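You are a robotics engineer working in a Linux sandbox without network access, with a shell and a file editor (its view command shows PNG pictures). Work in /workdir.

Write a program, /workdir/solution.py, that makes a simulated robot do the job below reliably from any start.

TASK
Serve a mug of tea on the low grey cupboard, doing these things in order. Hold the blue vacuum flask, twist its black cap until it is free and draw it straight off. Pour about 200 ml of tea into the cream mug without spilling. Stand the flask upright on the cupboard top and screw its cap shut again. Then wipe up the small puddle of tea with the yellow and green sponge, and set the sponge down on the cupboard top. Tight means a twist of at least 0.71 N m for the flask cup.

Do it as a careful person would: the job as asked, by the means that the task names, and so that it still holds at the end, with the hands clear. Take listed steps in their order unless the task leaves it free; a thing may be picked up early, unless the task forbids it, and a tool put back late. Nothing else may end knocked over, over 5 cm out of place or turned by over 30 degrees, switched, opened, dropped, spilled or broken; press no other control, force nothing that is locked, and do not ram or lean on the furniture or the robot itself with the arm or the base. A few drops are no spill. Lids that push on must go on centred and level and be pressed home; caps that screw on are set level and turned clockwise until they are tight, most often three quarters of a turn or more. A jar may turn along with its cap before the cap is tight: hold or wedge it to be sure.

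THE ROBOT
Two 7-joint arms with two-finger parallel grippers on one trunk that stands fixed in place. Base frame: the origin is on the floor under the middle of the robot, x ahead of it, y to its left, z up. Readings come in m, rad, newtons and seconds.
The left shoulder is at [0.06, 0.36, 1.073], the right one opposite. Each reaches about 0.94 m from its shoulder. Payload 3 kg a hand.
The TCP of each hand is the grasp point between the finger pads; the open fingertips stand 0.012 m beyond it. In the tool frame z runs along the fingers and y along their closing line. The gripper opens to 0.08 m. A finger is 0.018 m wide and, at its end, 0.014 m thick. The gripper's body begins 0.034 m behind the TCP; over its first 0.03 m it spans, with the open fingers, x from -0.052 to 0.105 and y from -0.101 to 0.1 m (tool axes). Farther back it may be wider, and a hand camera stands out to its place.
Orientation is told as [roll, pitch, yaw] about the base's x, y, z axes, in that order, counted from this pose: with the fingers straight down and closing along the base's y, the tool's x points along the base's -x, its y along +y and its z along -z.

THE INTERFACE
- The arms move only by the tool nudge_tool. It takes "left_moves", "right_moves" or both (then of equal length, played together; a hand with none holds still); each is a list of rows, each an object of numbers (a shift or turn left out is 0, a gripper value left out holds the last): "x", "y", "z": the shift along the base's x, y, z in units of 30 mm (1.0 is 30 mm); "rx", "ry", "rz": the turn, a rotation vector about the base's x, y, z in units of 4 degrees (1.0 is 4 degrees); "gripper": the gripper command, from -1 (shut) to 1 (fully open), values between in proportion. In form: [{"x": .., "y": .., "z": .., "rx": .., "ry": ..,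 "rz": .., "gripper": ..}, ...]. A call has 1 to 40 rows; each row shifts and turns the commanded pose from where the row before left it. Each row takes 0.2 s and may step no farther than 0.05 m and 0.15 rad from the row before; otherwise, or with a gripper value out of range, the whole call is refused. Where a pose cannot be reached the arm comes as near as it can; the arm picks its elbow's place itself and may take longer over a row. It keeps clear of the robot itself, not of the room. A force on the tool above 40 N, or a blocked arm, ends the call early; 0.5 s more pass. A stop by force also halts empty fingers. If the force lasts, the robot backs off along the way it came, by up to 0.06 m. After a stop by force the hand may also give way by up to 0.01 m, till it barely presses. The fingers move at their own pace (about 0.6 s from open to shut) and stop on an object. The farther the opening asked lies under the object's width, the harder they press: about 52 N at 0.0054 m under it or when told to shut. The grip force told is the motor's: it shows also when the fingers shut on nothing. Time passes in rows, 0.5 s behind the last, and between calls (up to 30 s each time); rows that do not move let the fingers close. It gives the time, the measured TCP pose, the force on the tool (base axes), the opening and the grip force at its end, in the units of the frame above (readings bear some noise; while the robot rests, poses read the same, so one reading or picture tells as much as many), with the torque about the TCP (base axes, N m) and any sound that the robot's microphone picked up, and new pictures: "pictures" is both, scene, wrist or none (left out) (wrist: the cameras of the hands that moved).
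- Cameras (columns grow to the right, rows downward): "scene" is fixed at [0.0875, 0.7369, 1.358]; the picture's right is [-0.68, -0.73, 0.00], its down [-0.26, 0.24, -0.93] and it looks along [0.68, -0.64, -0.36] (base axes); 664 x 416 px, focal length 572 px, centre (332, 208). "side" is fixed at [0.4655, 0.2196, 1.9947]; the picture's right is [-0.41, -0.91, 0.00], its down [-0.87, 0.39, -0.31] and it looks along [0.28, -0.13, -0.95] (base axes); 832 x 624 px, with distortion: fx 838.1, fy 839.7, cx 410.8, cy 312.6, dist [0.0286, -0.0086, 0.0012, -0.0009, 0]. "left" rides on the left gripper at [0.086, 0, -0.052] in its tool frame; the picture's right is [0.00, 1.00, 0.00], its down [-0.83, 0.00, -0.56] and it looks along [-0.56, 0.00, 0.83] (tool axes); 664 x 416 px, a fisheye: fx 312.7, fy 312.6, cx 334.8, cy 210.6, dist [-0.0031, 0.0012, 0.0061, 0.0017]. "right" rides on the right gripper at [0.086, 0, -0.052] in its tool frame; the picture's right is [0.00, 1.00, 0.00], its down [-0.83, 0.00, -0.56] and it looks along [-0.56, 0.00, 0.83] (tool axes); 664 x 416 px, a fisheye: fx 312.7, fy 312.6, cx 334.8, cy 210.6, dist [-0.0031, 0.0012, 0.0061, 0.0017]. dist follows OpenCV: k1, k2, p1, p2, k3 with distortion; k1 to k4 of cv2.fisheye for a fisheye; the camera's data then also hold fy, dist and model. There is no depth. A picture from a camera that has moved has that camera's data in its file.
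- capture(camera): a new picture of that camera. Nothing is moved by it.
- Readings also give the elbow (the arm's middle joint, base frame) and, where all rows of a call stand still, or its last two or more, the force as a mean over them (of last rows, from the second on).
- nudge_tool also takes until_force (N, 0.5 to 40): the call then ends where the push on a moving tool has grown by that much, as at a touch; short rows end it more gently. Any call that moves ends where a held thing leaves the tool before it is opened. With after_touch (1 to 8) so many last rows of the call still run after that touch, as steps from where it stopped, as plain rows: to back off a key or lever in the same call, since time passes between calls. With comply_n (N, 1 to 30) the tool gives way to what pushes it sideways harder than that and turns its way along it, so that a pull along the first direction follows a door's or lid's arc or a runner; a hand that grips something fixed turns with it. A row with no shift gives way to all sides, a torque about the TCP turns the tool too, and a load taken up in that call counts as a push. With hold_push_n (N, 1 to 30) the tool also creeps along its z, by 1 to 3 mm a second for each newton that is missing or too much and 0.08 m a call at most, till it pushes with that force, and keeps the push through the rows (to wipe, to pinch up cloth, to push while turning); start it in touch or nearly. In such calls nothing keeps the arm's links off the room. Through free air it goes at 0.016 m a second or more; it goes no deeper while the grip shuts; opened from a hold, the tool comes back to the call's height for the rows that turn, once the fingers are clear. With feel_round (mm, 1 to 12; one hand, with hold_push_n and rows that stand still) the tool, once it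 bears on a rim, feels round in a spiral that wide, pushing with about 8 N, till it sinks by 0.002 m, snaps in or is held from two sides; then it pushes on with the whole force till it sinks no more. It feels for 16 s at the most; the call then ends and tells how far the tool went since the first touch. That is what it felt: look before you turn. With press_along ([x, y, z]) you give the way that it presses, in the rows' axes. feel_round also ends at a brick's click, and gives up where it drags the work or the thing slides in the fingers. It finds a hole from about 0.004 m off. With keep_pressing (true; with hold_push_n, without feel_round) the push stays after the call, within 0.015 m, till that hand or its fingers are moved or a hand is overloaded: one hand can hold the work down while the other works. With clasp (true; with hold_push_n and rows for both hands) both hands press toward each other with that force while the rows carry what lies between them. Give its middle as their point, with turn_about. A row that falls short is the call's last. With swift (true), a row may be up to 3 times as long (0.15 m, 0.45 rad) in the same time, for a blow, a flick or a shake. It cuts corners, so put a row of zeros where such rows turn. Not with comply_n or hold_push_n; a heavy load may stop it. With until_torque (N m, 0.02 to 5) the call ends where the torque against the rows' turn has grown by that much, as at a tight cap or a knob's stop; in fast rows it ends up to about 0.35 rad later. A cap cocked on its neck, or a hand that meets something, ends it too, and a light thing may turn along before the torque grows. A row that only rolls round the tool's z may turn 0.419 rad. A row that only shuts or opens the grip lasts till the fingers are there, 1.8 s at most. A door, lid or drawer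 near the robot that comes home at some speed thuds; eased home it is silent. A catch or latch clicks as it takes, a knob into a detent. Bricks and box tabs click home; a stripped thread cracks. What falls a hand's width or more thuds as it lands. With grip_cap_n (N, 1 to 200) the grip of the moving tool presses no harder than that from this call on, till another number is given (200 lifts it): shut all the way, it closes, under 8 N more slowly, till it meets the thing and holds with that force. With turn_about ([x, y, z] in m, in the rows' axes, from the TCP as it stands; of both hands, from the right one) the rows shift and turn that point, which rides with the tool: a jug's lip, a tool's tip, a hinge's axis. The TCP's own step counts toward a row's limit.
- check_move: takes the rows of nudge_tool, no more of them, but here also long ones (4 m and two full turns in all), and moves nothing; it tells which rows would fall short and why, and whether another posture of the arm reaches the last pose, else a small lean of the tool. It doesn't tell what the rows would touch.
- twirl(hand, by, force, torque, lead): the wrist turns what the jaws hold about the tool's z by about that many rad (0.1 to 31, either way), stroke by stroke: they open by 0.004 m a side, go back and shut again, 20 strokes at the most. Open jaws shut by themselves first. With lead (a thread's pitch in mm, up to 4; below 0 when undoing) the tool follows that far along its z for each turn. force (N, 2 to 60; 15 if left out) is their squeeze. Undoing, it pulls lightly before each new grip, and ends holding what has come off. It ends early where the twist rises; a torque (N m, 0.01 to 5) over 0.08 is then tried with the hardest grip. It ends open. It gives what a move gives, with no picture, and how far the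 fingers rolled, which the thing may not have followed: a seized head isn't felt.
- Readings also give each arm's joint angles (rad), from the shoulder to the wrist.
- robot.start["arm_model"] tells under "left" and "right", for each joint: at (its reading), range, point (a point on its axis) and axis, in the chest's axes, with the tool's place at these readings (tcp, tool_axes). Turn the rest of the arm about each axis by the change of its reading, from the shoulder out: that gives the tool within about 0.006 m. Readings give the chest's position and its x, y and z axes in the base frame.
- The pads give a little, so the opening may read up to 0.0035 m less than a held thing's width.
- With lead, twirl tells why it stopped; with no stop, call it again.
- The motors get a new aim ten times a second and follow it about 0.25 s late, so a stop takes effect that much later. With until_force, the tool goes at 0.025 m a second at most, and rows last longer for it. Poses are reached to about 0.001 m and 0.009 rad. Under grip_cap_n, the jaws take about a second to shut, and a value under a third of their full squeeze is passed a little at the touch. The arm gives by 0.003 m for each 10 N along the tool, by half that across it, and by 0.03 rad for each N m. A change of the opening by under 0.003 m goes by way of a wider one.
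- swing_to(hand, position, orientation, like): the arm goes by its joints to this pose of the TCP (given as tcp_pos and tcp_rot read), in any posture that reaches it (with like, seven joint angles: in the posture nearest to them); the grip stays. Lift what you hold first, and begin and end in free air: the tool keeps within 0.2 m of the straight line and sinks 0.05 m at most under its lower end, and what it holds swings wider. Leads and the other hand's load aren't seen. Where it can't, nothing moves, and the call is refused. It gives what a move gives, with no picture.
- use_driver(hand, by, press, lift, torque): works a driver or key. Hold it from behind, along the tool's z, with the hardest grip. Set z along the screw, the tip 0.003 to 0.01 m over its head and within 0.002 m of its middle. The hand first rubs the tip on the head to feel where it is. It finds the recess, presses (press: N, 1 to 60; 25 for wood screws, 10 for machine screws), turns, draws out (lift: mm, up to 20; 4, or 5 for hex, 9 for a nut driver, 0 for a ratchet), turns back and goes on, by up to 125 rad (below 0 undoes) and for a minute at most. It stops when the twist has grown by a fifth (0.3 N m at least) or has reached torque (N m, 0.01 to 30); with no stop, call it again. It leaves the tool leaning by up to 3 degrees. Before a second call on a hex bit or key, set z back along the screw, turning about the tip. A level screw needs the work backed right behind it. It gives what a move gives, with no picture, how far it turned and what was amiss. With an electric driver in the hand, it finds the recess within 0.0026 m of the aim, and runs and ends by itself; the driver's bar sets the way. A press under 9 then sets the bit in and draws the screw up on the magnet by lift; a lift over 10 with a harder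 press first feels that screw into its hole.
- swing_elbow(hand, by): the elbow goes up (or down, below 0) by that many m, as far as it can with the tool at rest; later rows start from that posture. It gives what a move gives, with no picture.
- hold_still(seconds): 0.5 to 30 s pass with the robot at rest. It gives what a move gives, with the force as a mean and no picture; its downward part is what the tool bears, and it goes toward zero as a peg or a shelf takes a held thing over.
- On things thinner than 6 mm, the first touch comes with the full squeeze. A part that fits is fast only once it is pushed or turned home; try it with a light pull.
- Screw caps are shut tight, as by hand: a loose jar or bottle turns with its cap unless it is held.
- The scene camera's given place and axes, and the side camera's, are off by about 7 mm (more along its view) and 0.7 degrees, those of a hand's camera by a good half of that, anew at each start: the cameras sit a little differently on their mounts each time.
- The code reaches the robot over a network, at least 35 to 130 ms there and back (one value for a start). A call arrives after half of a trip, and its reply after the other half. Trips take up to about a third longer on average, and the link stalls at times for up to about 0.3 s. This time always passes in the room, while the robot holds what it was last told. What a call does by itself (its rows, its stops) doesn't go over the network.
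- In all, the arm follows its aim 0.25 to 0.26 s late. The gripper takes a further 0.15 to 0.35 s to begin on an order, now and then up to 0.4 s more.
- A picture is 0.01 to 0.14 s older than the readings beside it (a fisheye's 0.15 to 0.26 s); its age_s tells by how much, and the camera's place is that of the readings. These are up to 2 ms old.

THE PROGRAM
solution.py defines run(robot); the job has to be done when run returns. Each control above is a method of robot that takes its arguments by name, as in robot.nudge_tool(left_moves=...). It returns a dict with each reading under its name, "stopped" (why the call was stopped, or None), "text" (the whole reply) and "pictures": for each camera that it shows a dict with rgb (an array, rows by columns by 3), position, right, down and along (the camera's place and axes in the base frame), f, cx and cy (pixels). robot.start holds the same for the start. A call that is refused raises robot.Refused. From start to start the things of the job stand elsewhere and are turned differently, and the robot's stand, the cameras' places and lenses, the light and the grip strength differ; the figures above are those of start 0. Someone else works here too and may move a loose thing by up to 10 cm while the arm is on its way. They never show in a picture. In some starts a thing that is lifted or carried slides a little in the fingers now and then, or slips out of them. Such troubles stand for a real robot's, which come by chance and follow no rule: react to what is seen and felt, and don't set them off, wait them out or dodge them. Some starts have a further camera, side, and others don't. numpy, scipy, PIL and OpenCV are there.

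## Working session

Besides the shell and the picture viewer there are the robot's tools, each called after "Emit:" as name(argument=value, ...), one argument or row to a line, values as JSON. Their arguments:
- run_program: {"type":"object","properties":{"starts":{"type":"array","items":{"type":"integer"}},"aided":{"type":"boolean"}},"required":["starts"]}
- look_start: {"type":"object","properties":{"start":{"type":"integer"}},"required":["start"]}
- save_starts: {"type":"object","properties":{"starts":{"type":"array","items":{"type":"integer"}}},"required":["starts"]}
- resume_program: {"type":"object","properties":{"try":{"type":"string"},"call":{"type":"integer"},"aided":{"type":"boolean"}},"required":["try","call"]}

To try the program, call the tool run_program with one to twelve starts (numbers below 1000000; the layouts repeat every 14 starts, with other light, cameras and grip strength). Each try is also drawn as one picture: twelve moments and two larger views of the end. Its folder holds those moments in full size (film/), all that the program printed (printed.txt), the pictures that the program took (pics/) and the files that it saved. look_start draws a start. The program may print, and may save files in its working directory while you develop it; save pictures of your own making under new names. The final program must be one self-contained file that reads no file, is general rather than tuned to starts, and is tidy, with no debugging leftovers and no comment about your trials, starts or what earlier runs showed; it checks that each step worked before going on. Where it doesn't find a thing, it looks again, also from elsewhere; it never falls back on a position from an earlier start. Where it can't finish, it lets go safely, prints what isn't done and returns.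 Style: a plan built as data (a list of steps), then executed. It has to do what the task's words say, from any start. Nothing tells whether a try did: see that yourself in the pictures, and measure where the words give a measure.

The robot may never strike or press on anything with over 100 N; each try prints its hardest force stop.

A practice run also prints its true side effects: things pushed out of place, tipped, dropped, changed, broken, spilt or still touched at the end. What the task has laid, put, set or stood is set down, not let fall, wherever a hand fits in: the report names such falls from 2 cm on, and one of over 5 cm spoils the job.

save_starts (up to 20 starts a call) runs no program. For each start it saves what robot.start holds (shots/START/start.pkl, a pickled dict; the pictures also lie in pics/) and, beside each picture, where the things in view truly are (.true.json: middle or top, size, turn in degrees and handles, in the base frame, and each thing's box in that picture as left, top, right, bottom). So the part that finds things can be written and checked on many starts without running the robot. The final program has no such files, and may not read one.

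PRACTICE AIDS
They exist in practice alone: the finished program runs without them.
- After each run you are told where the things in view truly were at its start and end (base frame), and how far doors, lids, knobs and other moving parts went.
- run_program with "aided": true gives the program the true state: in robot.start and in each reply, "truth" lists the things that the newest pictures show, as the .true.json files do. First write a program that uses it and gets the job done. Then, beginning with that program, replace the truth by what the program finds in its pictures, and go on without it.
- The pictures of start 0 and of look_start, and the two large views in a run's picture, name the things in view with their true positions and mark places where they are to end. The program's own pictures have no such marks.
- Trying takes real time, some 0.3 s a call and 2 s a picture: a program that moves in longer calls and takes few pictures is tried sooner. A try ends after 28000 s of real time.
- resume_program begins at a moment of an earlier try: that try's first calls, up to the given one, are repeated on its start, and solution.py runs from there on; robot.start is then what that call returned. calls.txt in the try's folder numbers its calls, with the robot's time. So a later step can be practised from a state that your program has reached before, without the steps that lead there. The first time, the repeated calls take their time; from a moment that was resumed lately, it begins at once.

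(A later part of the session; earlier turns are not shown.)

```bash
cd /workdir; cut -c1-200 runs/014_start1/log.txt | head -90
```

```text
== find the things
1 1s survey nudge r [ 0.599 -0.201  1.33 ] j0.3 w79.9 F[-1.2  0.1  0.2] Tz0.05
4 4s survey nudge l [0.603 0.201 1.331] j0.3 w80.0 F[ 0.8 -0.7 -0.3] Tz-0.01
    discover_flask [ 0.72  -0.11   0.802] err [-6 -3  2] 0.73
    find_top [ 0.792 -0.008  0.802] err  -0.02 0.31
    find_mug [ 0.812 -0.358  0.802] err [-7  0  2] 0.77
    find_sponge [0.827 0.21  0.802] err [-6 -4  2] 1.95 0.89
    find_puddle 569 [0.716 0.088 0.802] 0.3s
== look at the mug
7 11s go swing l [0.564 0.285 1.323] j0.1 w80.0 F[-0.4  0.1  0.3] Tz-0.02
8 12s go swing l [0.5   0.36  1.282] j-0.0 w80.0 F[ 0.1  0.4 -0.1] Tz0.03
9 15s take_viewpoi swing r [ 0.784 -0.281  1.053] j-1.3 w79.9 F[ 0.   0.6 -0.7] Tz0.02
    find_mug [ 0.819 -0.357  0.802] err [1 1 2] 0.92
    find_handle 152 true 151.0 0.0s
== hold the flask
    plan_station right grasp az 75 spot [ 0.641 -0.08   0.802] az 90 cost 4.1 5.1s
12 24s go swing r [ 0.657 -0.354  1.191] j-0.7 w79.9 F[-0.4  0.1 -0.8] Tz-0.01
13 26s go swing r [ 0.499 -0.36   1.282] j0.0 w79.9 F[-1.  -0.6 -0.3] Tz-0.02
14 28s take_viewpoi swing l [0.645 0.17  1.201] j-0.4 w80.0 F[ 0.3 -0.2 -1. ] Tz0.02
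15 29s take_viewpoi swing l [ 0.696 -0.043  1.089] j-0.8 w80.0 F[ 0.2  0.7 -0.5] Tz0.0
16 31s take_flask swing r [ 0.532 -0.296  1.208] j-0.6 w79.9 F[-0.3 -0.3  0.3] Tz0.03
    find_flask [ 0.726 -0.107  0.802] err [0 0 2] 0.78
19 34s take_flask swing r [ 0.571 -0.248  1.161] j-1.2 w79.9 F[-0.3 -0.4  0.3] Tz-0.01
    find_flask [ 0.726 -0.107  0.802] err [0 0 2] 0.78
22 38s take_flask swing r [ 0.624 -0.232  1.12 ] j-1.8 w79.9 F[ 0.1 -0.1 -0.8] Tz-0.03
    find_flask [ 0.726 -0.107  0.802] err [0 0 2] 0.78
25 41s take_flask swing r [ 0.682 -0.254  1.067] j-2.4 w79.9 F[0.2 0.7 0.3] Tz0.01
    find_flask [ 0.726 -0.107  0.802] err [0 0 2] 0.77
28 44s take_flask swing r [ 0.703 -0.176  0.967] j-2.5 w79.9 F[-0.1 -0.4 -0.8] Tz0.02
    refine_flask [ 0.726 -0.107  0.799] err [ 0  0 -1] 0.64
31 46s close_on_fla nudge r [ 0.71  -0.168  0.963] j-2.5 w79.9 F[-0.5 -0.4 -0.3] Tz-0.04
    refine_flask [ 0.726 -0.106  0.799] err [ 0  1 -1] 0.64
34 49s close_on_fla nudge r [ 0.717 -0.143  0.963] j-2.5 w79.9 F[-0.1  0.3  0.4] Tz-0.01
    refine_flask [ 0.726 -0.106  0.799] err [ 0  1 -1] 0.53
37 52s close_on_fla nudge r [ 0.724 -0.11   0.964] j-2.5 w79.9 F[ 0.6  0.5 -0.6] Tz-0.01
38 54s close_on_fla nudge r [ 0.725 -0.11   0.964] j-2.5 w72.6 F[ 0.86 -0.34  1.37] Tz0.03 vacuum @[37  0  3] t0
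== stand the flask where both hands reach it
40 56s carry_flask nudge r [ 0.724 -0.11   0.968] j-2.5 w72.6 F[ 0.2  0.5 -8.1] Tz0.02 vacuum @[37  0  3] t0
41 59s carry_flask nudge r [ 0.677 -0.096  0.983] j-2.5 w72.6 F[ 1.  -1.7 -8.1] Tz-0.05 vacuum @[37  0  5] t3 stopped in row 10 (right hand): the force on the tool changed by as mu
42 61s set_flask_do hold_ r [ 0.677 -0.096  0.983] j-2.5 w72.6 F[ 0.37 -0.93 -7.58] Tz0.01 vacuum @[37  0  5] t3
43 63s set_flask_do nudge r [ 0.677 -0.095  0.966] j-2.5 w72.6 F[ 0.8  0.3 -5.5] Tz-0.01 vacuum @[37  0  5] t3 stopped in row 8 (right hand): the force on the tool changed by as muc
44 64s set_flask_do hold_ r [ 0.678 -0.095  0.966] j-2.5 w72.6 F[-0.09  0.3  -5.38] Tz0.01 vacuum @[37  0  5] t3
45 65s set_flask_do nudge r [ 0.677 -0.095  0.966] j-2.5 w72.6 F[ 0.  -0.4 -4.6] Tz-0.03 vacuum @[37  0  5] t3
46 67s set_flask_do hold_ r [ 0.677 -0.095  0.966] j-2.5 w72.6 F[-0.06  0.26 -5.6 ] Tz-0.02 vacuum @[37  0  5] t3
47 68s set_flask_do nudge r [ 0.678 -0.095  0.966] j-2.5 w72.6 F[-0.1 -0.2 -1.7] Tz0.03 vacuum @[37  0  5] t3
48 69s set_flask_do hold_ r [ 0.678 -0.095  0.966] j-2.5 w72.6 F[-0.12  0.62 -0.85] Tz-0.02 vacuum @[37  0  5] t3
49 71s set_flask_do nudge r [ 0.678 -0.095  0.966] j-2.5 w80.1 F[-0.1   0.38 -1.  ] Tz0.03 MOVED vacuum flask [ 0.678 -0.09   0.928]->[ 0.679 -0.084  0.927]
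51 74s close_on_fla nudge r [ 0.672 -0.137  0.963] j-2.5 w80.1 F[ 0.2 -0.7  0. ] Tz0.0
    refine_flask [ 0.679 -0.083  0.799] err [ 0  1 -1] 0.58
54 78s close_on_fla nudge r [ 0.679 -0.087  0.963] j-2.5 w80.1 F[-0.2  1.5  0.1] Tz0.0
55 79s close_on_fla nudge r [ 0.679 -0.087  0.963] j-2.5 w72.4 F[-0.54  0.16  0.1 ] Tz-0.02 vacuum @[37  1  3] t0
>>> could not stand the flask where both hands reach it: the flask has slipped or met something
== stand the flask where both hands reach it
57 81s carry_flask nudge r [ 0.679 -0.086  0.969] j-2.5 w72.4 F[ 1.1 -0.2 -7.4] Tz-0.02 vacuum @[36  0  3] t0
58 82s carry_flask nudge r [ 0.681 -0.086  0.976] j-2.5 w72.4 F[-0.3  0.4 -8.7] Tz0.01 vacuum @[37  0  2] t1 stopped in row 3 (right hand): the force on the tool changed by as muc
59 84s set_flask_do hold_ r [ 0.681 -0.087  0.975] j-2.5 w72.4 F[-0.06 -0.04 -7.95] Tz0.0 vacuum @[36  0  3] t1
60 86s set_flask_do nudge r [ 0.681 -0.086  0.963] j-2.5 w72.4 F[ 0.  -0.2 -5.4] Tz0.02 vacuum @[36  0  3] t0 stopped in row 7 (right hand): the force on the tool changed by as muc
61 87s set_flask_do hold_ r [ 0.681 -0.086  0.963] j-2.5 w72.4 F[ 0.17  0.13 -5.11] Tz-0.01 vacuum @[36  0  3] t0
62 88s set_flask_do nudge r [ 0.68  -0.086  0.963] j-2.5 w72.4 F[-0.1  0.6 -3.4] Tz-0.01 vacuum @[36  0  2] t0
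63 90s set_flask_do hold_ r [ 0.68  -0.086  0.963] j-2.5 w72.4 F[ 0.55  0.32 -2.  ] Tz0.02 vacuum @[36  0  2] t0
64 90s set_flask_do nudge r [ 0.68  -0.086  0.963] j-2.5 w72.4 F[ 0.1 -0.4 -1.3] Tz0.01 vacuum @[36  0  2] t0
65 92s set_flask_do hold_ r [ 0.68  -0.086  0.963] j-2.5 w72.4 F[ 0.32 -0.08 -1.01] Tz-0.01 vacuum @[36  0  2] t0
66 94s set_flask_do nudge r [ 0.68  -0.086  0.963] j-2.5 w80.2 F[-0.08 -0.01 -1.25] Tz-0.02
68 96s close_on_fla nudge r [ 0.676 -0.125  0.962] j-2.5 w80.2 F[-0.6  0.2 -0.5] Tz-0.01
    refine_flask [ 0.68  -0.083  0.799] err [ 0  1 -1] 0.53
71 100s close_on_fla nudge r [ 0.68  -0.088  0.963] j-2.5 w80.2 F[ 1.  -0.9  0.9] Tz0.0
72 102s close_on_fla nudge r [ 0.68  -0.088  0.963] j-2.5 w72.2 F[-0.26  0.03  0.08] Tz-0.01 vacuum @[37  0  4] t0
>>> could not stand the flask where both hands reach it: the flask has slipped or met something
== stand the flask where both hands reach it
74 104s carry_flask nudge r [ 0.68  -0.088  0.967] j-2.5 w72.2 F[-0.3 -0.7 -8.3] Tz0.0 vacuum @[36  0  4] t0
75 105s carry_flask nudge r [ 0.68  -0.087  0.977] j-2.5 w72.2 F[-0.3 -0.3 -8.4] Tz0.01 vacuum @[37  0  4] t0 stopped in row 3 (right hand): the force on the tool changed by as muc
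76 107s set_flask_do hold_ r [ 0.68  -0.087  0.977] j-2.5 w72.2 F[-0.32  0.05 -8.14] Tz-0.01 vacuum @[37  1  3] t0
77 109s set_flask_do nudge r [ 0.68  -0.088  0.964] j-2.5 w72.2 F[-0.4 -0.3 -5.1] Tz-0.02 vacuum @[37  0  4] t0 stopped in row 7 (right hand): the force on the tool changed by as muc
78 110s set_flask_do hold_ r [ 0.679 -0.087  0.964] j-2.5 w72.2 F[ 0.28 -0.17 -5.18] Tz-0.01 vacuum @[36  0  3] t0
79 111s set_flask_do nudge r [ 0.679 -0.087  0.964] j-2.5 w72.2 F[ 0.7 -0.8 -3.5] Tz0.0 vacuum @[36  0  4] t0
80 113s set_flask_do hold_ r [ 0.679 -0.087  0.963] j-2.5 w72.2 F[ 0.51 -0.83 -1.2 ] Tz0.02 vacuum @[36  0  4] t0
81 114s set_flask_do nudge r [ 0.679 -0.087  0.964] j-2.5 w80.0 F[ 0.36 -0.09 -1.08] Tz0.0
83 117s close_on_fla nudge r [ 0.675 -0.126  0.962] j-2.5 w80.0 F[ 0.5 -0.4  0.2] Tz0.01
    refine_flask [ 0.681 -0.083  0.799] err [ 1  1 -1] 0.53
86 120s close_on_fla nudge r [ 0.681 -0.087  0.965] j-2.5 w80.0 F[-0.2  0.4  0.7] Tz-0.03
87 122s close_on_fla nudge r [ 0.681 -0.087  0.965] j-2.5 w72.5 F[-0.53  0.44 -0.02] Tz-0.02 vacuum @[38  0  3] t0
>>> could not stand the flask where both hands reach it: the flask has slipped or met something
== stand the flask where both hands reach it
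89 124s carry_flask nudge r [ 0.681 -0.087  0.968] j-2.5 w72.4 F[ 0.1 -0.5 -7.2] Tz0.0 vacuum @[39  0  3] t0
90 125s carry_flask nudge r [ 0.679 -0.086  0.98 ] j-2.5 w72.4 F[-0.8  0.3 -8.4] Tz0.04 vacuum @[38  0  2] t1 stopped in row 3 (right hand): the force on the tool changed by as muc
91 127s set_flask_do hold_ r [ 0.68  -0.086  0.98 ] j-2.5 w72.4 F[-0.05  0.08 -8.3 ] Tz0.03 vacuum @[39  0  2] t1
92 129s set_flask_do nudge r [ 0.68  -0.085  0.965] j-2.5 w72.4 F[-0.7 -0.2 -5.6] Tz-0.05 vacuum @[38  0  2] t0 stopped in row 8 (right hand): the force on the tool changed by as muc
93 130s set_flask_do hold_ r [ 0.68  -0.085  0.965] j-2.5 w72.4 F[ 0.02  0.15 -5.46] Tz0.04 vacuum @[38  0  2] t0
94 131s set_flask_do nudge r [ 0.68  -0.085  0.965] j-2.5 w72.4 F[ 1.  -1.3 -1.3] Tz0.04 vacuum @[38  0  3] t0
95 133s set_flask_do hold_ r [ 0.68  -0.086  0.965] j-2.5 w72.4 F[-0.08 -0.47 -1.43] Tz-0.01 vacuum @[38  0  3] t0
```

```bash
cd /workdir; grep -n -A32 "== stand the flask where" runs/014_start8/log.txt | cut -c1-190 | head -60; echo; grep -A45 "== stand the flask upright" runs/014_start151/log.txt | cut -c1-250 | head -50
```

```text
35:== stand the flask where both hands reach it
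36-37 48s carry_flask nudge l [ 0.829 -0.068  0.967] j-2.4 w72.4 F[-0.2 -0.3 -7.9] Tz-0.03 vacuum @[38  0  2] t0
37-38 51s carry_flask nudge l [ 0.795 -0.083  0.985] j-2.3 w72.0 F[-0.1 -0.6 -7.7] Tz0.03 vacuum @[39  0  3] t1 stopped in row 10 (left hand): the force on the tool changed by as muc
38-39 53s set_flask_do hold_ l [ 0.796 -0.083  0.985] j-2.3 w72.0 F[-0.28  0.09 -7.86] Tz0.01 vacuum @[39  0  3] t1
39-40 55s set_flask_do nudge l [ 0.795 -0.084  0.966] j-2.3 w72.0 F[ 0.7 -0.5 -5.7] Tz0.0 vacuum @[39  0  2] t1 stopped in row 9 (left hand): the force on the tool changed by as much
40-41 57s set_flask_do hold_ l [ 0.795 -0.084  0.966] j-2.3 w72.0 F[-0.03 -0.25 -5.29] Tz-0.04 vacuum @[39  0  2] t1
41-42 57s set_flask_do nudge l [ 0.795 -0.084  0.966] j-2.3 w72.0 F[ 0.2 -0.7 -5.7] Tz-0.03 vacuum @[39  0  2] t1
42-43 59s set_flask_do hold_ l [ 0.795 -0.084  0.966] j-2.3 w72.0 F[ 0.07 -0.43 -5.25] Tz-0.02 vacuum @[39  0  2] t1
43-44 60s set_flask_do nudge l [ 0.795 -0.084  0.966] j-2.3 w72.0 F[-1.5 -0.6 -0.7] Tz-0.02 vacuum @[39  0  3] t1
44-45 61s set_flask_do hold_ l [ 0.795 -0.084  0.966] j-2.3 w72.0 F[-1.02 -0.05  1.94] Tz0.01 vacuum @[39  0  3] t1
45-46 62s set_flask_do nudge l [ 0.795 -0.084  0.966] j-2.3 w72.0 F[-0.8  0.1  0.5] Tz-0.02 vacuum @[39  0  3] t1
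46-47 64s set_flask_do hold_ l [ 0.795 -0.084  0.966] j-2.3 w72.0 F[-0.76 -0.17  0.37] Tz0.0 vacuum @[39  0  3] t1
47-48 66s set_flask_do nudge l [ 0.795 -0.084  0.966] j-2.3 w79.9 F[-0.41 -0.22 -0.91] Tz0.01
48-50 68s close_on_fla nudge l [ 0.785 -0.044  0.963] j-2.4 w79.9 F[ 0.3 -0.4  0.8] Tz0.03
49-    refine_flask [ 0.794 -0.086  0.799] err [ 0  1 -1] 0.54
50-53 72s close_on_fla nudge l [ 0.794 -0.082  0.963] j-2.3 w79.9 F[0.9 0.2 0.2] Tz0.02
51-54 73s close_on_fla nudge l [ 0.793 -0.083  0.963] j-2.3 w71.7 F[-0.13 -0.17 -0.14] Tz0.01 vacuum @[36 -1  4] t0
52->>> could not stand the flask where both hands reach it: the flask has slipped or met something
53:== stand the flask where both hands reach it
54-56 75s carry_flask nudge l [ 0.793 -0.083  0.966] j-2.3 w71.7 F[-1.5  0.8 -7.7] Tz0.03 vacuum @[37  0  5] t1
55-57 77s carry_flask nudge l [ 0.794 -0.083  0.976] j-2.3 w71.7 F[-0.4  0.9 -7.8] Tz0.0 vacuum @[36  0  5] t0 stopped in row 2 (left hand): the force on the tool changed by as much
56-58 78s set_flask_do hold_ l [ 0.794 -0.083  0.975] j-2.3 w71.7 F[ 0.3   0.24 -7.49] Tz-0.03 vacuum @[36 -1  5] t0
57-59 80s set_flask_do nudge l [ 0.794 -0.083  0.963] j-2.3 w71.7 F[ 0.6 -0.1 -5.7] Tz-0.01 vacuum @[36  0  5] t0 stopped in row 6 (left hand): the force on the tool changed by as much
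58-60 82s set_flask_do hold_ l [ 0.794 -0.083  0.963] j-2.3 w71.7 F[-0.22 -0.42 -5.03] Tz0.01 vacuum @[36  0  5] t0
59-61 82s set_flask_do nudge l [ 0.794 -0.084  0.963] j-2.3 w71.7 F[ 0.3  0.7 -2.1] Tz0.04 vacuum @[36  0  5] t0
60-62 84s set_flask_do hold_ l [ 0.794 -0.084  0.963] j-2.3 w71.7 F[ 0.46  0.24 -1.26] Tz0.0 vacuum @[37  0  5] t0
61-63 86s set_flask_do nudge l [ 0.794 -0.084  0.964] j-2.3 w80.1 F[-0.29  0.11 -0.86] Tz-0.02
62-65 89s close_on_fla nudge l [ 0.783 -0.045  0.962] j-2.4 w80.1 F[0.6 0.2 0.4] Tz0.0
63-    refine_flask [ 0.794 -0.087  0.799] err [-1  1 -1] 0.53
64-68 92s close_on_fla nudge l [ 0.793 -0.084  0.963] j-2.3 w80.1 F[-0.5  0.6  0.4] Tz0.04
65-69 94s close_on_fla nudge l [ 0.793 -0.084  0.962] j-2.3 w72.0 F[ 0.8  -0.18  0.15] Tz0.01 vacuum @[35  0  4] t0
66->>> could not stand the flask where both hands reach it: the flask has slipped or met something
67:== stand the flask where both hands reach it
68-71 96s carry_flask nudge l [ 0.794 -0.085  0.968] j-2.3 w72.0 F[ 0.5 -0.1 -7.1] Tz-0.02 vacuum @[36  0  5] t0
69-72 97s carry_flask nudge l [ 0.793 -0.084  0.977] j-2.3 w72.0 F[ 0.3  0.  -9.1] Tz0.0 vacuum @[36  0  5] t0 stopped in row 3 (left hand): the force on the tool changed by as much
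70-73 99s set_flask_do hold_ l [ 0.793 -0.084  0.977] j-2.3 w72.0 F[ 0.19  0.18 -7.93] Tz0.0 vacuum @[36  0  4] t0
71-74 101s set_flask_do nudge l [ 0.793 -0.084  0.963] j-2.3 w72.0 F[ 0.4  0.7 -5.5] Tz-0.01 vacuum @[36  0  4] t0 stopped in row 7 (left hand): the force on the tool changed by as much
72-75 102s set_flask_do hold_ l [ 0.793 -0.084  0.963] j-2.3 w72.0 F[-0.04  0.31 -5.09] Tz0.0 vacuum @[36  0  4] t0
73-76 103s set_flask_do nudge l [ 0.793 -0.084  0.963] j-2.3 w72.0 F[ 0.   0.7 -5.7] Tz0.01 vacuum @[36  0  4] t0
74-77 104s set_flask_do hold_ l [ 0.793 -0.084  0.963] j-2.3 w72.0 F[-0.04  0.3  -5.2 ] Tz-0.01 vacuum @[36  0  4] t0
75-78 105s set_flask_do nudge l [ 0.793 -0.084  0.963] j-2.3 w72.0 F[-1.   2.  -3.3] Tz-0.01 vacuum @[35  0  4] t0
76-79 107s set_flask_do hold_ l [ 0.793 -0.084  0.963] j-2.3 w72.0 F[-0.82  0.62 -1.51] Tz-0.02 vacuum @[35  0  4] t0
77-80 108s set_flask_do nudge l [ 0.793 -0.084  0.963] j-2.3 w72.0 F[-0.3  0.5  2.7] Tz0.01 vacuum @[36  0  4] t0
78-81 109s set_flask_do hold_ l [ 0.793 -0.084  0.963] j-2.3 w72.0 F[-0.23  0.36  2.76] Tz-0.01 vacuum @[36  0  4] t0
79-82 110s set_flask_do nudge l [ 0.792 -0.083  0.963] j-2.3 w72.0 F[1.4 0.1 0.1] Tz0.04 vacuum @[36 -1  5] t0
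80-83 112s set_flask_do hold_ l [ 0.792 -0.083  0.963] j-2.3 w72.0 F[ 1.51 -0.8   0.17] Tz0.03 vacuum @[36 -1  5] t0
81-84 113s set_flask_do nudge l [ 0.792 -0.083  0.963] j-2.3 w80.2 F[ 0.2  -0.04 -0.71] Tz-0.02
82-86 116s close_on_fla nudge l [ 0.783 -0.045  0.963] j-2.4 w80.2 F[ 0.2 -0.5 -0.1] Tz-0.01
83-    refine_flask [ 0.793 -0.087  0.799] err [ 0  1 -1] 0.52
84-89 119s close_on_fla nudge l [ 0.793 -0.083  0.963] j-2.3 w80.2 F[-0.6  0.6 -0.1] Tz0.02
85-90 121s close_on_fla nudge l [ 0.792 -0.083  0.963] j-2.3 w71.8 F[-0.2   0.04  0.01] Tz0.02 vacuum @[37  0  5] t0
86->>> could not stand the flask where both hands reach it: the flask has slipped or met something
87:== stand the flask where both hands reach it
88-92 123s carry_flask nudge l [ 0.792 -0.083  0.967] j-2.3 w71.8 F[ 0.8  0.4 -8.3] Tz0.0 vacuum @[37  0  4] t0
89-93 124s carry_flask nudge l [ 0.792 -0.082  0.98 ] j-2.3 w71.8 F[ 0.1 -0.2 -8. ] Tz0.02 vacuum @[37  0  5] t0 stopped in row 4 (left hand): the force on the tool changed by as much
90-94 126s set_flask_do hold_ l [ 0.793 -0.082  0.979] j-2.3 w71.8 F[-0.08  0.35 -8.12] Tz0.02 vacuum @[36  0  5] t0
91-95 128s set_flask_do nudge l [ 0.793 -0.082  0.963] j-2.3 w71.8 F[ 0.6  0.2 -5.4] Tz0.02 vacuum @[36  0  5] t0 stopped in row 8 (left hand): the force on the tool changed by as much
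92-96 130s set_flask_do hold_ l [ 0.793 -0.082  0.963] j-2.3 w71.8 F[ 0.22 -0.05 -5.09] Tz0.04 vacuum @[36  0  5] t0
93-97 130s set_flask_do nudge l [ 0.793 -0.082  0.963] j-2.3 w71.8 F[ 0.2  0.4 -3.2] Tz0.0 vacuum @[36  0  5] t0
94-98 132s set_flask_do hold_ l [ 0.793 -0.082  0.963] j-2.3 w71.8 F[ 0.47  0.15 -1.38] Tz0.0 vacuum @[36  0  5] t0

== stand the flask upright
127 318s carry_flask nudge l [ 0.726 -0.11   0.983] j-2.5 w71.5 F[ 0.4 -0.3 -4.4] Tz0.02 vacuum @[39  1  4] t1
128 320s carry_flask hold_ r [ 0.776 -0.496  1.159] j-1.7 w72.2 F[-0.06  0.07 -0.33] Tz0.0 flask c@[ 0 -1  9] t40 y-73.0 l [ 0.726 -0.111  0.983] j-2.5 w71.5 F[-0.14 -0.11 -4.96] Tz0.0 vacuum @[39  1  4] t1
129 321s set_flask_do hold_ r [ 0.776 -0.496  1.159] j-1.7 w72.2 F[-0.09  0.04 -0.4 ] Tz-0.01 flask c@[ 0 -1  9] t40 y-73.0 l [ 0.726 -0.111  0.983] j-2.5 w71.5 F[-0.07 -0.02 -4.94] Tz-0.03 vacuum @[39  1  4] t1
130 324s set_flask_do nudge l [ 0.727 -0.112  0.965] j-2.5 w71.5 F[ 0.5  0.1 -3.1] Tz0.03 vacuum @[38  0  3] t0 stopped in row 8 (left hand): the force on the tool changed by as much
131 325s set_flask_do hold_ r [ 0.776 -0.496  1.159] j-1.7 w72.2 F[-0.02 -0.04 -0.39] Tz-0.02 flask c@[0 0 9] t40 y-73.0 l [ 0.727 -0.112  0.966] j-2.5 w71.5 F[-0.18 -0.16 -4.06] Tz-0.01 vacuum @[39  0  4] t1
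132 326s set_flask_do nudge l [ 0.727 -0.112  0.966] j-2.5 w71.5 F[-0.8  0.3 -4.1] Tz-0.02 vacuum @[39  0  4] t1
133 328s set_flask_do hold_ r [ 0.776 -0.496  1.159] j-1.7 w72.2 F[ 0.13 -0.19 -0.41] Tz0.01 flask c@[0 0 9] t40 y-73.0 l [ 0.727 -0.112  0.966] j-2.5 w71.5 F[-0.27 -0.12 -4.27] Tz0.02 vacuum @[39  0  4] t1
134 328s set_flask_do nudge l [ 0.727 -0.112  0.966] j-2.5 w71.5 F[ 0.1 -0.1 -2.1] Tz-0.03 vacuum @[39  0  4] t1
135 330s set_flask_do hold_ r [ 0.776 -0.496  1.159] j-1.7 w72.2 F[ 0.08  0.1  -0.39] Tz-0.01 flask c@[0 0 9] t40 y-73.0 l [ 0.727 -0.112  0.966] j-2.5 w71.5 F[ 0.04  0.16 -1.01] Tz0.0 vacuum @[39  0  4] t1
136 332s set_flask_do nudge l [ 0.727 -0.112  0.966] j-2.5 w79.9 F[-0.04  0.07 -1.04] Tz0.01
138 335s close_on_fla nudge l [ 0.715 -0.072  0.962] j-2.5 w79.9 F[ 0.3  0.2 -0.1] Tz0.0
    refine_flask [ 0.727 -0.113  0.799] err [-2  1 -1] 0.51
141 338s close_on_fla nudge l [ 0.726 -0.111  0.964] j-2.5 w79.9 F[ 0.8 -0.5  0.5] Tz-0.01
142 340s close_on_fla nudge l [ 0.726 -0.111  0.965] j-2.5 w71.9 F[ 0.55 -0.12  1.53] Tz-0.04 vacuum @[38  1  4] t0
144 342s flask_stands hold_ r [ 0.776 -0.496  1.159] j-1.7 w72.2 F[-0.27  0.06 -0.53] Tz0.0 flask c@[0 0 9] t40 y-73.0 l [ 0.726 -0.111  0.965] j-2.5 w71.9 F[0.94 0.35 2.57] Tz0.02 vacuum @[38  1  4] t0
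>>> could not stand the flask upright: the check says no
== stand the flask upright
145 344s flask_stands hold_ r [ 0.776 -0.496  1.159] j-1.7 w72.2 F[ 0.07 -0.22 -0.54] Tz-0.01 flask c@[0 0 9] t40 y-73.0 l [ 0.726 -0.111  0.965] j-2.5 w71.9 F[0.89 0.15 2.66] Tz0.01 vacuum @[38  1  4] t0
>>> could not stand the flask upright: the check says no
== stand the flask upright
146 346s flask_stands hold_ r [ 0.776 -0.496  1.159] j-1.7 w72.2 F[-0.16 -0.09 -0.58] Tz0.02 flask c@[0 0 9] t40 y-73.0 l [ 0.726 -0.111  0.965] j-2.5 w71.9 F[1.02 0.38 2.62] Tz0.02 vacuum @[38  1  4] t0
>>> could not stand the flask upright: the check says no
== stand the flask upright
147 347s flask_stands hold_ r [ 0.776 -0.496  1.159] j-1.7 w72.2 F[-0.14  0.37 -0.4 ] Tz-0.01 flask c@[0 0 9] t40 y-73.0 l [ 0.726 -0.111  0.965] j-2.5 w71.9 F[0.65 0.16 2.74] Tz-0.01 vacuum @[38  1  4] t0
>>> could not stand the flask upright: the check says no
== stand the flask upright
148 349s flask_stands hold_ r [ 0.776 -0.496  1.159] j-1.7 w72.2 F[-0.05  0.06 -0.61] Tz0.01 flask c@[0 0 9] t40 y-73.0 l [ 0.726 -0.111  0.965] j-2.5 w71.9 F[0.92 0.3  2.68] Tz0.0 vacuum @[38  1  4] t0
>>> could not stand the flask upright: the check says no
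== put the cap back on the neck
149 353s go swing r [ 0.728 -0.113  1.2  ] j-0.0 w72.2 F[ 0.6 -0.4 -0.6] Tz-0.03 flask c@[0 0 9] t1 y-138.0
150 354s go swing r [ 0.727 -0.114  1.12 ] j-0.0 w72.2 F[ 0.2  0.3 -0.3] Tz0.01 flask c@[0 0 9] t1 y-138.0
151 355s reach_over_f nudge r [ 0.727 -0.114  1.12 ] j-0.0 w72.2 F[ 0.  -0.3  0.9] Tz-0.02 flask c@[0 0 9] t1 y-138.0
152 360s seat_cap nudge r [ 0.727 -0.114  1.045] j-0.0 w72.2 F[-0.4 -0.2 -0.3] Tz-0.04 flask c@[0 0 9] t0 y-138.0 stopped in row 21 (right hand): the force on the tool changed by as mu
== let go of the cap
153 361s release_cap nudge r [ 0.727 -0.114  1.045] j-0.0 w80.1 F[-0.12  0.11 -0.03] Tz0.04
154 362s release_cap hold_ l [ 0.726 -0.11   0.965] j-2.5 w71.9 F[ 0.1  -0.02  0.41] Tz0.05 vacuum @[39  0  3] t0
155 363s release_cap nudge r [ 0.726 -0.114  1.12 ] j-0.0 w80.1 F[-0.1  0.  -0.4] Tz0.01
156 365s go swing r [ 0.637 -0.258  1.229] j-0.0 w80.1 F[-0.2  0.4 -0.4] Tz-0.02
157 366s go swing r [ 0.499 -0.36   1.282] j0.0 w80.1 F[0.8 0.9 0.3] Tz-0.01
== let go of the flask
158 368s release_flas nudge l [ 0.727 -0.11   0.965] j-2.5 w79.8 F[-0.19 -0.05  0.13] Tz-0.01
160 371s release_flas nudge l [ 0.711 -0.049  0.964] j-2.5 w79.8 F[-0.1  0.5 -0.4] Tz0.01
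== draw the hands back
161 373s go swing l [0.624 0.087 1.157] j-1.3 w79.8 F[ 0.2 -0.2  0.1] Tz0.02
162 376s go swing l [0.499 0.36  1.281] j0.0 w79.8 F[ 0.5 -0.4 -0.1] Tz-0.04
>>> not done: stand the flask upright; set the cap on; screw the cap shut; let go of the cap; let go of the flask; look at the puddle; look for the sponge; take the sponge; wipe the puddle; set the sponge down; leave the top dry; draw the hands back
```

```bash
cd /workdir; for s in 137 0 5 151; do echo "=== $s"; grep -E "carry_flask nudge|tip_flask.*stopped|>>>" runs/014_start$s/log.txt | cut -c1-170; done; ls runs/014_start1; sed -n 38,44p runs/014_start1/calls.txt | cut -c1-900
```

```text
=== 137
66 108s carry_flask nudge l [ 0.729 -0.111  0.968] j-2.3 w71.6 F[ 0.7  0.3 -7.6] Tz0.03 vacuum @[38  0  5] t0
67 112s carry_flask nudge l [ 0.728 -0.185  0.984] j-2.3 w71.6 F[-0.5  0.3 -6.5] Tz0.01 vacuum @[38  0  5] t0
71 119s carry_flask nudge l [ 0.726 -0.259  0.982] j-2.3 w71.6 F[ 0.5 -0.1 -6.9] Tz0.0 vacuum @[38  1  5] t1
75 123s carry_flask nudge l [ 0.727 -0.258  0.985] j-2.3 w71.6 F[ 0.  -0.1 -6.4] Tz-0.03 vacuum @[37  0  5] t1
>>> 202 ml of tea are in the mug
131 336s carry_flask nudge l [ 0.729 -0.11   0.981] j-2.3 w71.1 F[ 0.5 -0.5 -3.9] Tz-0.01 vacuum @[45  1  5] t0
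>>> done
=== 0
36 48s carry_flask nudge l [ 0.817 -0.081  0.969] j-2.2 w73.0 F[-0.2  0.4 -7.8] Tz0.01 vacuum @[38  0  5] t0
37 56s carry_flask nudge l [ 0.722 -0.247  0.985] j-2.4 w73.0 F[-0.6 -0.7 -6.7] Tz0.0 vacuum @[39  1  5] t1
79 137s carry_flask nudge l [ 0.724 -0.249  0.97 ] j-2.4 w73.3 F[-0.4  0.3 -7.1] Tz0.02 vacuum @[39  0  4] t0
80 145s carry_flask nudge l [ 0.563 -0.212  0.986] j-2.7 w73.3 F[ 0.5  0.  -6.8] Tz-0.02 vacuum @[39  0  4] t0
84 156s carry_flask nudge l [ 0.592 -0.048  0.983] j-2.5 w73.2 F[-0.2  0.2 -7.1] Tz0.02 vacuum @[42 -1  4] t0
88 160s carry_flask nudge l [ 0.589 -0.05   0.988] j-2.5 w73.2 F[ 0.4  1.  -7. ] Tz-0.02 vacuum @[42  0  3] t0
>>> 217 ml of tea are in the mug
144 379s carry_flask nudge l [ 0.722 -0.248  0.984] j-2.4 w72.5 F[-0.1 -0.7 -5.1] Tz0.0 vacuum @[47  0  3] t0
>>> done
=== 5
41 57s carry_flask nudge r [ 0.821 -0.059  0.97 ] j-2.1 w72.7 F[ 0.   0.2 -7.8] Tz-0.01 vacuum @[39  0  2] t0
42 74s carry_flask nudge r [0.641 0.265 0.981] j-2.3 w72.7 F[-0.7  0.3 -7.5] Tz-0.01 vacuum @[38  0  2] t1
>>> could not twist the cap free: the check says no
>>> could not twist the cap free: the check says no
>>> could not twist the cap free: the check says no
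>>> could not twist the cap free: the check says no
168 259s carry_flask nudge r [0.642 0.268 0.975] j-2.3 w73.2 F[-0.1  0.5 -6.1] Tz0.0 vacuum @[37  0  2] t1
169 274s carry_flask nudge r [0.628 0.019 1.087] j-2.3 w73.2 F[ 0.1 -0.7 -8.2] Tz0.01 vacuum @[37  0  2] t1
173 288s carry_flask nudge r [ 0.619 -0.231  1.086] j-2.3 w73.2 F[-0.7 -0.2 -7.4] Tz0.03 vacuum @[38  0  2] t1
177 296s carry_flask nudge r [ 0.618 -0.233  0.985] j-2.5 w73.2 F[-0.2  0.3 -6.9] Tz-0.02 vacuum @[38  0  2] t0
>>> 210 ml of tea are in the mug
233 528s carry_flask nudge r [0.639 0.254 1.084] j-2.2 w73.0 F[-0.6 -1.5 -4.9] Tz0.0 vacuum @[37 -1  2] t0
234 529s carry_flask nudge r [0.64  0.268 1.085] j-2.2 w73.0 F[ 0.2 -0.2 -4.8] Tz0.02 vacuum @[37  0  3] t0
>>> could not take the sponge: there is no way to take it and wipe
>>> could not take the sponge: there is no way to take it and wipe
>>> could not take the sponge: there is no way to take it and wipe
>>> could not take the sponge: there is no way to take it and wipe
>>> could not take the sponge: there is no way to take it and wipe
>>> not done: take the sponge; wipe the puddle; set the sponge down; leave the top dry; draw the hands back
=== 151
65 107s carry_flask nudge l [ 0.727 -0.111  0.968] j-2.5 w72.5 F[ 0.1  0.4 -7.4] Tz0.01 vacuum @[38  0  4] t0
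66 111s carry_flask nudge l [ 0.725 -0.186  0.985] j-2.4 w72.5 F[-0.6  0.3 -7.2] Tz-0.03 vacuum @[38  0  4] t0
70 118s carry_flask nudge l [ 0.726 -0.261  0.981] j-2.3 w72.5 F[-0.6  0.  -7.5] Tz0.01 vacuum @[38  0  4] t1
74 122s carry_flask nudge l [ 0.726 -0.261  0.986] j-2.3 w72.5 F[ 0.5  0.1 -7.5] Tz0.0 vacuum @[38  0  4] t0
>>> 206 ml of tea are in the mug
127 318s carry_flask nudge l [ 0.726 -0.11   0.983] j-2.5 w71.5 F[ 0.4 -0.3 -4.4] Tz0.02 vacuum @[39  1  4] t1
>>> could not stand the flask upright: the check says no
>>> could not stand the flask upright: the check says no
>>> could not stand the flask upright: the check says no
>>> could not stand the flask upright: the check says no
>>> could not stand the flask upright: the check says no
>>> not done: stand the flask upright; set the cap on; screw the cap shut; let go of the cap; let go of the flask; look at the puddle; look for the sponge; take the spong
calls.txt
film
film.png
log.txt
pics
printed.txt
shots.pkl
solution.py
38 53.7 s nudge_tool
39 54.7 s hold_still
40 55.9 s nudge_tool
41 59.3 s nudge_tool
42 60.9 s hold_still
43 62.9 s nudge_tool
44 64.5 s hold_still
```

```bash
cd /workdir; sed -n '/== twist the cap free/,/== bring/p' runs/014_start5/log.txt | grep -v " hold_ " | cut -c1-185 | head -75; echo; sed -n '/== twist the cap free/,/== bring/p' runs/014_start0/log.txt | grep -v " hold_ " | cut -c1-185
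```

```text
== twist the cap free
58 98s go swing l [0.731 0.135 1.113] j-0.4 w80.0 F[ 0.1 -0.3 -0.2] Tz0.0
59 100s go swing l [0.643 0.269 1.12 ] j0.0 w80.0 F[ 0.4 -0.9  0.4] Tz0.01
60 101s reach_over_f nudge l [0.642 0.27  1.12 ] j-0.0 w80.0 F[-0.3 -0.3  0.2] Tz-0.01
61 105s unscrew_cap nudge l [0.641 0.27  1.044] j0.0 w80.0 F[-0.2 -0.4 -0.6] Tz-0.01
62 107s grip_cap nudge l [0.642 0.27  1.044] j-1.0 w80.0 F[ 0.3 -0.7 -0.2] Tz0.0
63 109s grip_cap nudge l [0.641 0.27  1.044] j-1.0 w71.1 F[-0.67 -0.02 -0.08] Tz0.04 flask c@[-1  0 12] t0 y-67.0
66 112s grip_cap nudge l [0.641 0.27  1.044] j-1.0 w71.1 F[-0.1  1.9  2.3] Tz-0.02 flask c@[-2  0 12] t0 y-67.0
67 116s undo_cap nudge l [0.641 0.269 1.044] j-0.5 w71.1 F[-0.3 -0.2  0.1] Tz-0.14 flask c@[-2  0 12] t0 y-38.0
68 120s undo_cap nudge l [0.642 0.268 1.046] j2.0 w71.1 F[ 0.8 -2.8 -0.5] Tz-0.02 flask c@[-1  0 12] t0 y105.0
69 121s grip_cap nudge l [0.641 0.269 1.046] j2.0 w79.9 F[ 0.64 -1.01 -0.37] Tz0.03
71 124s grip_cap nudge l [0.642 0.269 1.046] j1.4 w79.9 F[ 0.3 -0.7  0.7] Tz0.0
72 126s grip_cap nudge l [0.642 0.269 1.046] j1.4 w72.8 F[ 0.89 -0.65  0.08] Tz0.04 flask c@[ 0  0 12] t0 y105.0
75 129s grip_cap nudge l [0.642 0.269 1.046] j1.4 w72.8 F[ 1.7 -1.6 -0.1] Tz0.0 flask c@[ 0  0 12] t0 y105.0
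76 132s undo_cap nudge l [0.642 0.268 1.047] j2.1 w72.8 F[-1.9 -2.6  2.2] Tz-0.01 flask c@[ 1  0 12] t0 y-179.0 left hand out of reach, approached as far as the arm can: row 10 (row 
77 133s cap_is_free nudge l [0.642 0.269 1.047] j2.1 w72.8 F[ 0.8  0.2 -1.9] Tz0.0 flask c@[ 0  0 12] t0 y-179.0 stopped in row 5 (left hand): the force on the tool changed by as much
>>> could not twist the cap free: the check says no
== twist the cap free
78 134s unscrew_cap nudge l [0.642 0.269 1.047] j2.1 w80.0 F[ 0.13 -0.22 -0.21] Tz0.0
80 136s reach_over_f nudge l [0.642 0.269 1.048] j2.1 w80.0 F[-0.5  1.1  0.3] Tz-0.02
81 137s unscrew_cap nudge l [0.644 0.27  1.042] j2.1 w80.0 F[1.  0.6 0.3] Tz0.01
82 138s grip_cap nudge l [0.644 0.27  1.042] j2.1 w80.0 F[ 0.6 -0.3  0. ] Tz0.03 left hand out of reach, approached as far as the arm can: row 1 (row 1
83 140s grip_cap nudge l [0.643 0.269 1.042] j2.1 w72.8 F[-1.71 -2.19  0.3 ] Tz0.0 flask c@[-1  0  7] t0 y-180.0
86 143s grip_cap nudge l [0.642 0.269 1.042] j2.1 w72.8 F[ 1.5 -2.   0.7] Tz0.06 flask c@[0 0 7] t0 y-180.0
87 146s undo_cap nudge l [0.642 0.269 1.042] j2.1 w72.8 F[ 1.9 -1.9  0.5] Tz0.0 flask c@[-1 -1  7] t0 y-180.0
88 147s undo_cap nudge l [0.642 0.269 1.042] j2.1 w72.8 F[ 2.7 -1.7  0.4] Tz0.01 flask c@[-1 -1  7] t0 y-180.0 left hand out of reach, approached as far as the arm can: row 1 (row 1
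89 148s grip_cap nudge l [0.642 0.269 1.042] j2.1 w79.9 F[ 0.84 -0.62 -0.08] Tz-0.03
91 151s grip_cap nudge l [0.642 0.269 1.04 ] j1.6 w79.9 F[-1.1  0.   0.1] Tz0.01
92 153s grip_cap nudge l [0.642 0.269 1.04 ] j1.6 w73.4 F[-0.35 -0.02  0.22] Tz0.04 flask c@[0 0 5] t0 y-180.0
95 156s grip_cap nudge l [0.642 0.269 1.04 ] j1.6 w73.4 F[ 0.4 -0.8 -2.6] Tz0.04 flask c@[0 0 5] t0 y-180.0
96 158s undo_cap nudge l [0.642 0.269 1.041] j2.1 w73.4 F[-1.9 -1.1 -2.9] Tz-0.05 flask c@[0 0 6] t0 y-150.0 left hand out of reach, approached as far as the arm can: row 5 (row 5
97 160s cap_is_free nudge l [0.642 0.27  1.043] j2.1 w73.4 F[-1.3 -0.5 -5.1] Tz0.06 flask c@[1 0 6] t0 y-150.0 stopped in row 4 (left hand): the force on the tool changed by as much
>>> could not twist the cap free: the check says no
== twist the cap free
98 162s unscrew_cap nudge l [0.642 0.27  1.041] j2.1 w80.2 F[-0.27 -0.22 -0.21] Tz-0.02
100 164s reach_over_f nudge l [0.642 0.268 1.042] j2.1 w80.2 F[-0.7 -0.6 -0.5] Tz-0.02
101 165s unscrew_cap nudge l [0.643 0.27  1.043] j2.1 w80.2 F[ 0.3 -1.8  0.4] Tz0.0
102 166s grip_cap nudge l [0.643 0.27  1.043] j2.1 w80.2 F[-0.5 -0.3 -0.3] Tz0.0 left hand out of reach, approached as far as the arm can: row 1 (row 1
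103 168s grip_cap nudge l [0.643 0.27  1.043] j2.1 w73.0 F[-0.88 -0.41  0.08] Tz0.04 flask c@[0 0 7] t0 y-150.0
106 171s grip_cap nudge l [0.643 0.27  1.043] j2.1 w73.0 F[-1.   0.1  0.6] Tz-0.02 flask c@[0 0 7] t0 y-150.0
107 174s undo_cap nudge l [0.643 0.27  1.043] j2.1 w73.0 F[-1.3 -0.1  0.9] Tz-0.03 flask c@[0 0 7] t0 y-150.0
108 175s undo_cap nudge l [0.643 0.27  1.043] j2.1 w73.0 F[-1.3  0.1  1.2] Tz0.03 flask c@[0 0 7] t0 y-150.0 left hand out of reach, approached as far as the arm can: row 1 (row 1
109 176s grip_cap nudge l [0.643 0.271 1.043] j2.1 w80.2 F[-0.18 -0.6   0.27] Tz0.02
111 179s grip_cap nudge l [0.643 0.271 1.042] j1.6 w80.2 F[ 0.8 -0.4 -0.9] Tz0.06
112 180s grip_cap nudge l [0.643 0.271 1.042] j1.6 w72.9 F[-1.03 -0.37  0.21] Tz0.0 flask c@[1 0 6] t1 y-150.0
115 184s grip_cap nudge l [0.643 0.271 1.042] j1.6 w72.9 F[-1.7  0.5 -0.6] Tz-0.01 flask c@[1 0 6] t1 y-150.0
116 185s undo_cap nudge l [0.643 0.271 1.042] j2.1 w72.9 F[-2.  -0.6  0.1] Tz-0.04 flask c@[1 1 6] t1 y-120.0 left hand out of reach, approached as far as the arm can: row 5 (row 5
117 187s cap_is_free nudge l [0.643 0.271 1.044] j2.1 w72.9 F[-0.9 -0.3 -4.2] Tz0.04 flask c@[0 1 6] t1 y-120.0 stopped in row 5 (left hand): the force on the tool changed by as much
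>>> could not twist the cap free: the check says no
== twist the cap free
118 188s unscrew_cap nudge l [0.643 0.271 1.046] j2.1 w80.0 F[-0.17  0.12 -1.41] Tz-0.01
120 190s reach_over_f nudge l [0.643 0.269 1.045] j2.1 w80.0 F[ 0.2 -0.8 -0.5] Tz0.0
121 191s unscrew_cap nudge l [0.642 0.27  1.043] j2.1 w80.0 F[0.2 0.3 0.5] Tz0.01
122 192s grip_cap nudge l [0.642 0.27  1.043] j2.1 w80.0 F[0.7 0.  0.9] Tz-0.01 left hand out of reach, approached as far as the arm can: row 1 (row 1
123 193s grip_cap nudge l [0.642 0.27  1.043] j2.1 w73.3 F[0.77 0.67 0.01] Tz0.01 flask c@[1 0 5] t0 y-120.0
126 196s grip_cap nudge l [0.642 0.27  1.043] j2.1 w73.3 F[ 0.7  0.5 -0.6] Tz0.02 flask c@[1 0 5] t0 y-120.0
127 200s undo_cap nudge l [0.642 0.27  1.043] j2.1 w73.3 F[0.5 0.5 0.5] Tz-0.01 flask c@[1 0 5] t0 y-120.0
128 201s undo_cap nudge l [0.642 0.27  1.043] j2.1 w73.3 F[-0.4  0.4  0.2] Tz0.04 flask c@[1 0 5] t0 y-120.0 left hand out of reach, approached as far as the arm can: row 1 (row 1
129 202s grip_cap nudge l [0.642 0.27  1.043] j2.1 w79.9 F[0.2  0.07 0.07] Tz0.01
131 204s grip_cap nudge l [0.642 0.27  1.043] j1.6 w79.9 F[ 0.3  0.3 -0.6] Tz0.0
132 206s grip_cap nudge l [0.642 0.27  1.043] j1.6 w72.7 F[0.58 0.05 0.17] Tz-0.01 flask c@[1 0 5] t0 y-120.0
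135 209s grip_cap nudge l [0.642 0.27  1.043] j1.6 w72.7 F[ 0.9  0.3 -0.6] Tz-0.01 flask c@[1 0 4] t0 y-120.0
136 211s undo_cap nudge l [0.643 0.27  1.043] j2.1 w72.7 F[-0.2 -0.8  0.8] Tz0.05 flask c@[1 1 4] t0 y-90.0 left hand out of reach, approached as far as the arm can: row 5 (row 5
137 212s cap_is_free nudge l [0.643 0.27  1.045] j2.1 w72.7 F[ 0.1  1.5 -4.7] Tz-0.04 flask c@[1 0 4] t0 y-90.0 stopped in row 5 (left hand): the force on the tool changed by as much
>>> could not twist the cap free: the check says no
== twist the cap free
138 215s unscrew_cap nudge l [0.643 0.271 1.045] j2.1 w79.8 F[-0.61  0.16  0.01] Tz-0.02
140 216s reach_over_f nudge l [0.643 0.269 1.046] j2.1 w79.8 F[-0.5 -0.3  0.3] Tz0.0
141 217s unscrew_cap nudge l [0.641 0.269 1.042] j2.1 w79.8 F[ 0.4 -0.3 -0.3] Tz0.03
142 218s grip_cap nudge l [0.641 0.269 1.043] j2.1 w79.8 F[ 0.9  0.1 -0.3] Tz-0.02 left hand out of reach, approached as far as the arm can: row 1 (row 1
143 220s grip_cap nudge l [0.642 0.269 1.042] j2.1 w72.4 F[0.73 1.11 0.58] Tz-0.03 flask c@[ 1 -1  2] t1 y-90.0
146 223s grip_cap nudge l [0.642 0.27  1.043] j2.1 w72.4 F[-0.1  0.2  1. ] Tz0.0 flask c@[1 0 2] t1 y-90.0
147 226s undo_cap nudge l [0.642 0.27  1.043] j2.1 w72.4 F[-0.6 -1.5  0.4] Tz0.01 flask c@[1 0 2] t1 y-90.0
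148 227s undo_cap nudge l [0.642 0.271 1.043] j2.1 w72.4 F[ 0.4 -1.5  0. ] Tz0.0 flask c@[1 0 2] t1 y-90.0 left hand out of reach, approached as far as the arm can: row 1 (row 1
149 228s grip_cap nudge l [0.642 0.271 1.043] j2.1 w80.2 F[-0.06 -0.25  0.15] Tz0.01

== twist the cap free
53 80s go swing r [ 0.757 -0.172  1.161] j-0.9 w80.3 F[0.3 0.4 0.2] Tz0.01
54 83s go swing r [ 0.724 -0.251  1.121] j0.0 w80.3 F[ 0.4 -0.7  0.3] Tz0.0
55 84s reach_over_f nudge r [ 0.723 -0.251  1.121] j0.0 w80.3 F[-0.7  0.2 -0.2] Tz0.01
56 88s unscrew_cap nudge r [ 0.723 -0.251  1.044] j0.0 w80.3 F[ 0.4 -0.1  0.3] Tz0.03
57 90s grip_cap nudge r [ 0.723 -0.252  1.043] j1.0 w80.3 F[0.5 1.1 0.4] Tz0.02
58 91s grip_cap nudge r [ 0.723 -0.252  1.043] j1.0 w73.4 F[0.15 0.17 0.06] Tz0.0 flask c@[-1  0 11] t0 y119.0
61 94s grip_cap nudge r [ 0.723 -0.252  1.043] j1.0 w73.4 F[0.8 0.6 0.7] Tz0.0 flask c@[-1  0 11] t0 y119.0
62 98s undo_cap nudge r [ 0.723 -0.252  1.044] j0.5 w73.4 F[-0.3 -2.5  2.9] Tz-0.12 flask c@[-1  0 12] t0 y147.0
63 102s undo_cap nudge r [ 0.724 -0.252  1.045] j-1.9 w73.4 F[ 0.8 -4.3  0.3] Tz-0.05 flask c@[-1  0 11] t0 y-69.0
64 103s grip_cap nudge r [ 0.724 -0.251  1.045] j-1.9 w79.8 F[ 0.33 -1.37  0.5 ] Tz-0.03
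66 112s grip_cap nudge r [ 0.724 -0.252  1.044] j2.1 w79.8 F[-0.4  0.1  0.2] Tz0.02
67 114s grip_cap nudge r [ 0.724 -0.253  1.045] j2.1 w73.1 F[ 0.63 -0.56  0.11] Tz-0.01 flask c@[ 0  0 11] t0 y-69.0
70 118s grip_cap nudge r [ 0.724 -0.252  1.045] j2.1 w73.1 F[ 0.9 -1.9  0.7] Tz0.03 flask c@[-1  0 11] t0 y-69.0
71 125s undo_cap nudge r [ 0.724 -0.252  1.048] j-2.6 w73.1 F[ 1.8 -3.4 -0.4] Tz0.06 flask c@[ 0  0 11] t0 y-142.0
72 127s cap_is_free nudge r [ 0.725 -0.252  1.057] j-2.6 w73.1 F[ 0.  -1.1 -0.6] Tz-0.02 flask c@[ 0  0 11] t0 y-143.0
== draw the cap off
73 130s draw_cap_off nudge r [ 0.725 -0.251  1.119] j-2.6 w73.1 F[ 0.  -0.1 -1. ] Tz0.01 flask c@[-1  0 11] t0 y-143.0
    find_cap_slide 0 0.0s
== bring the flask to the mug
```

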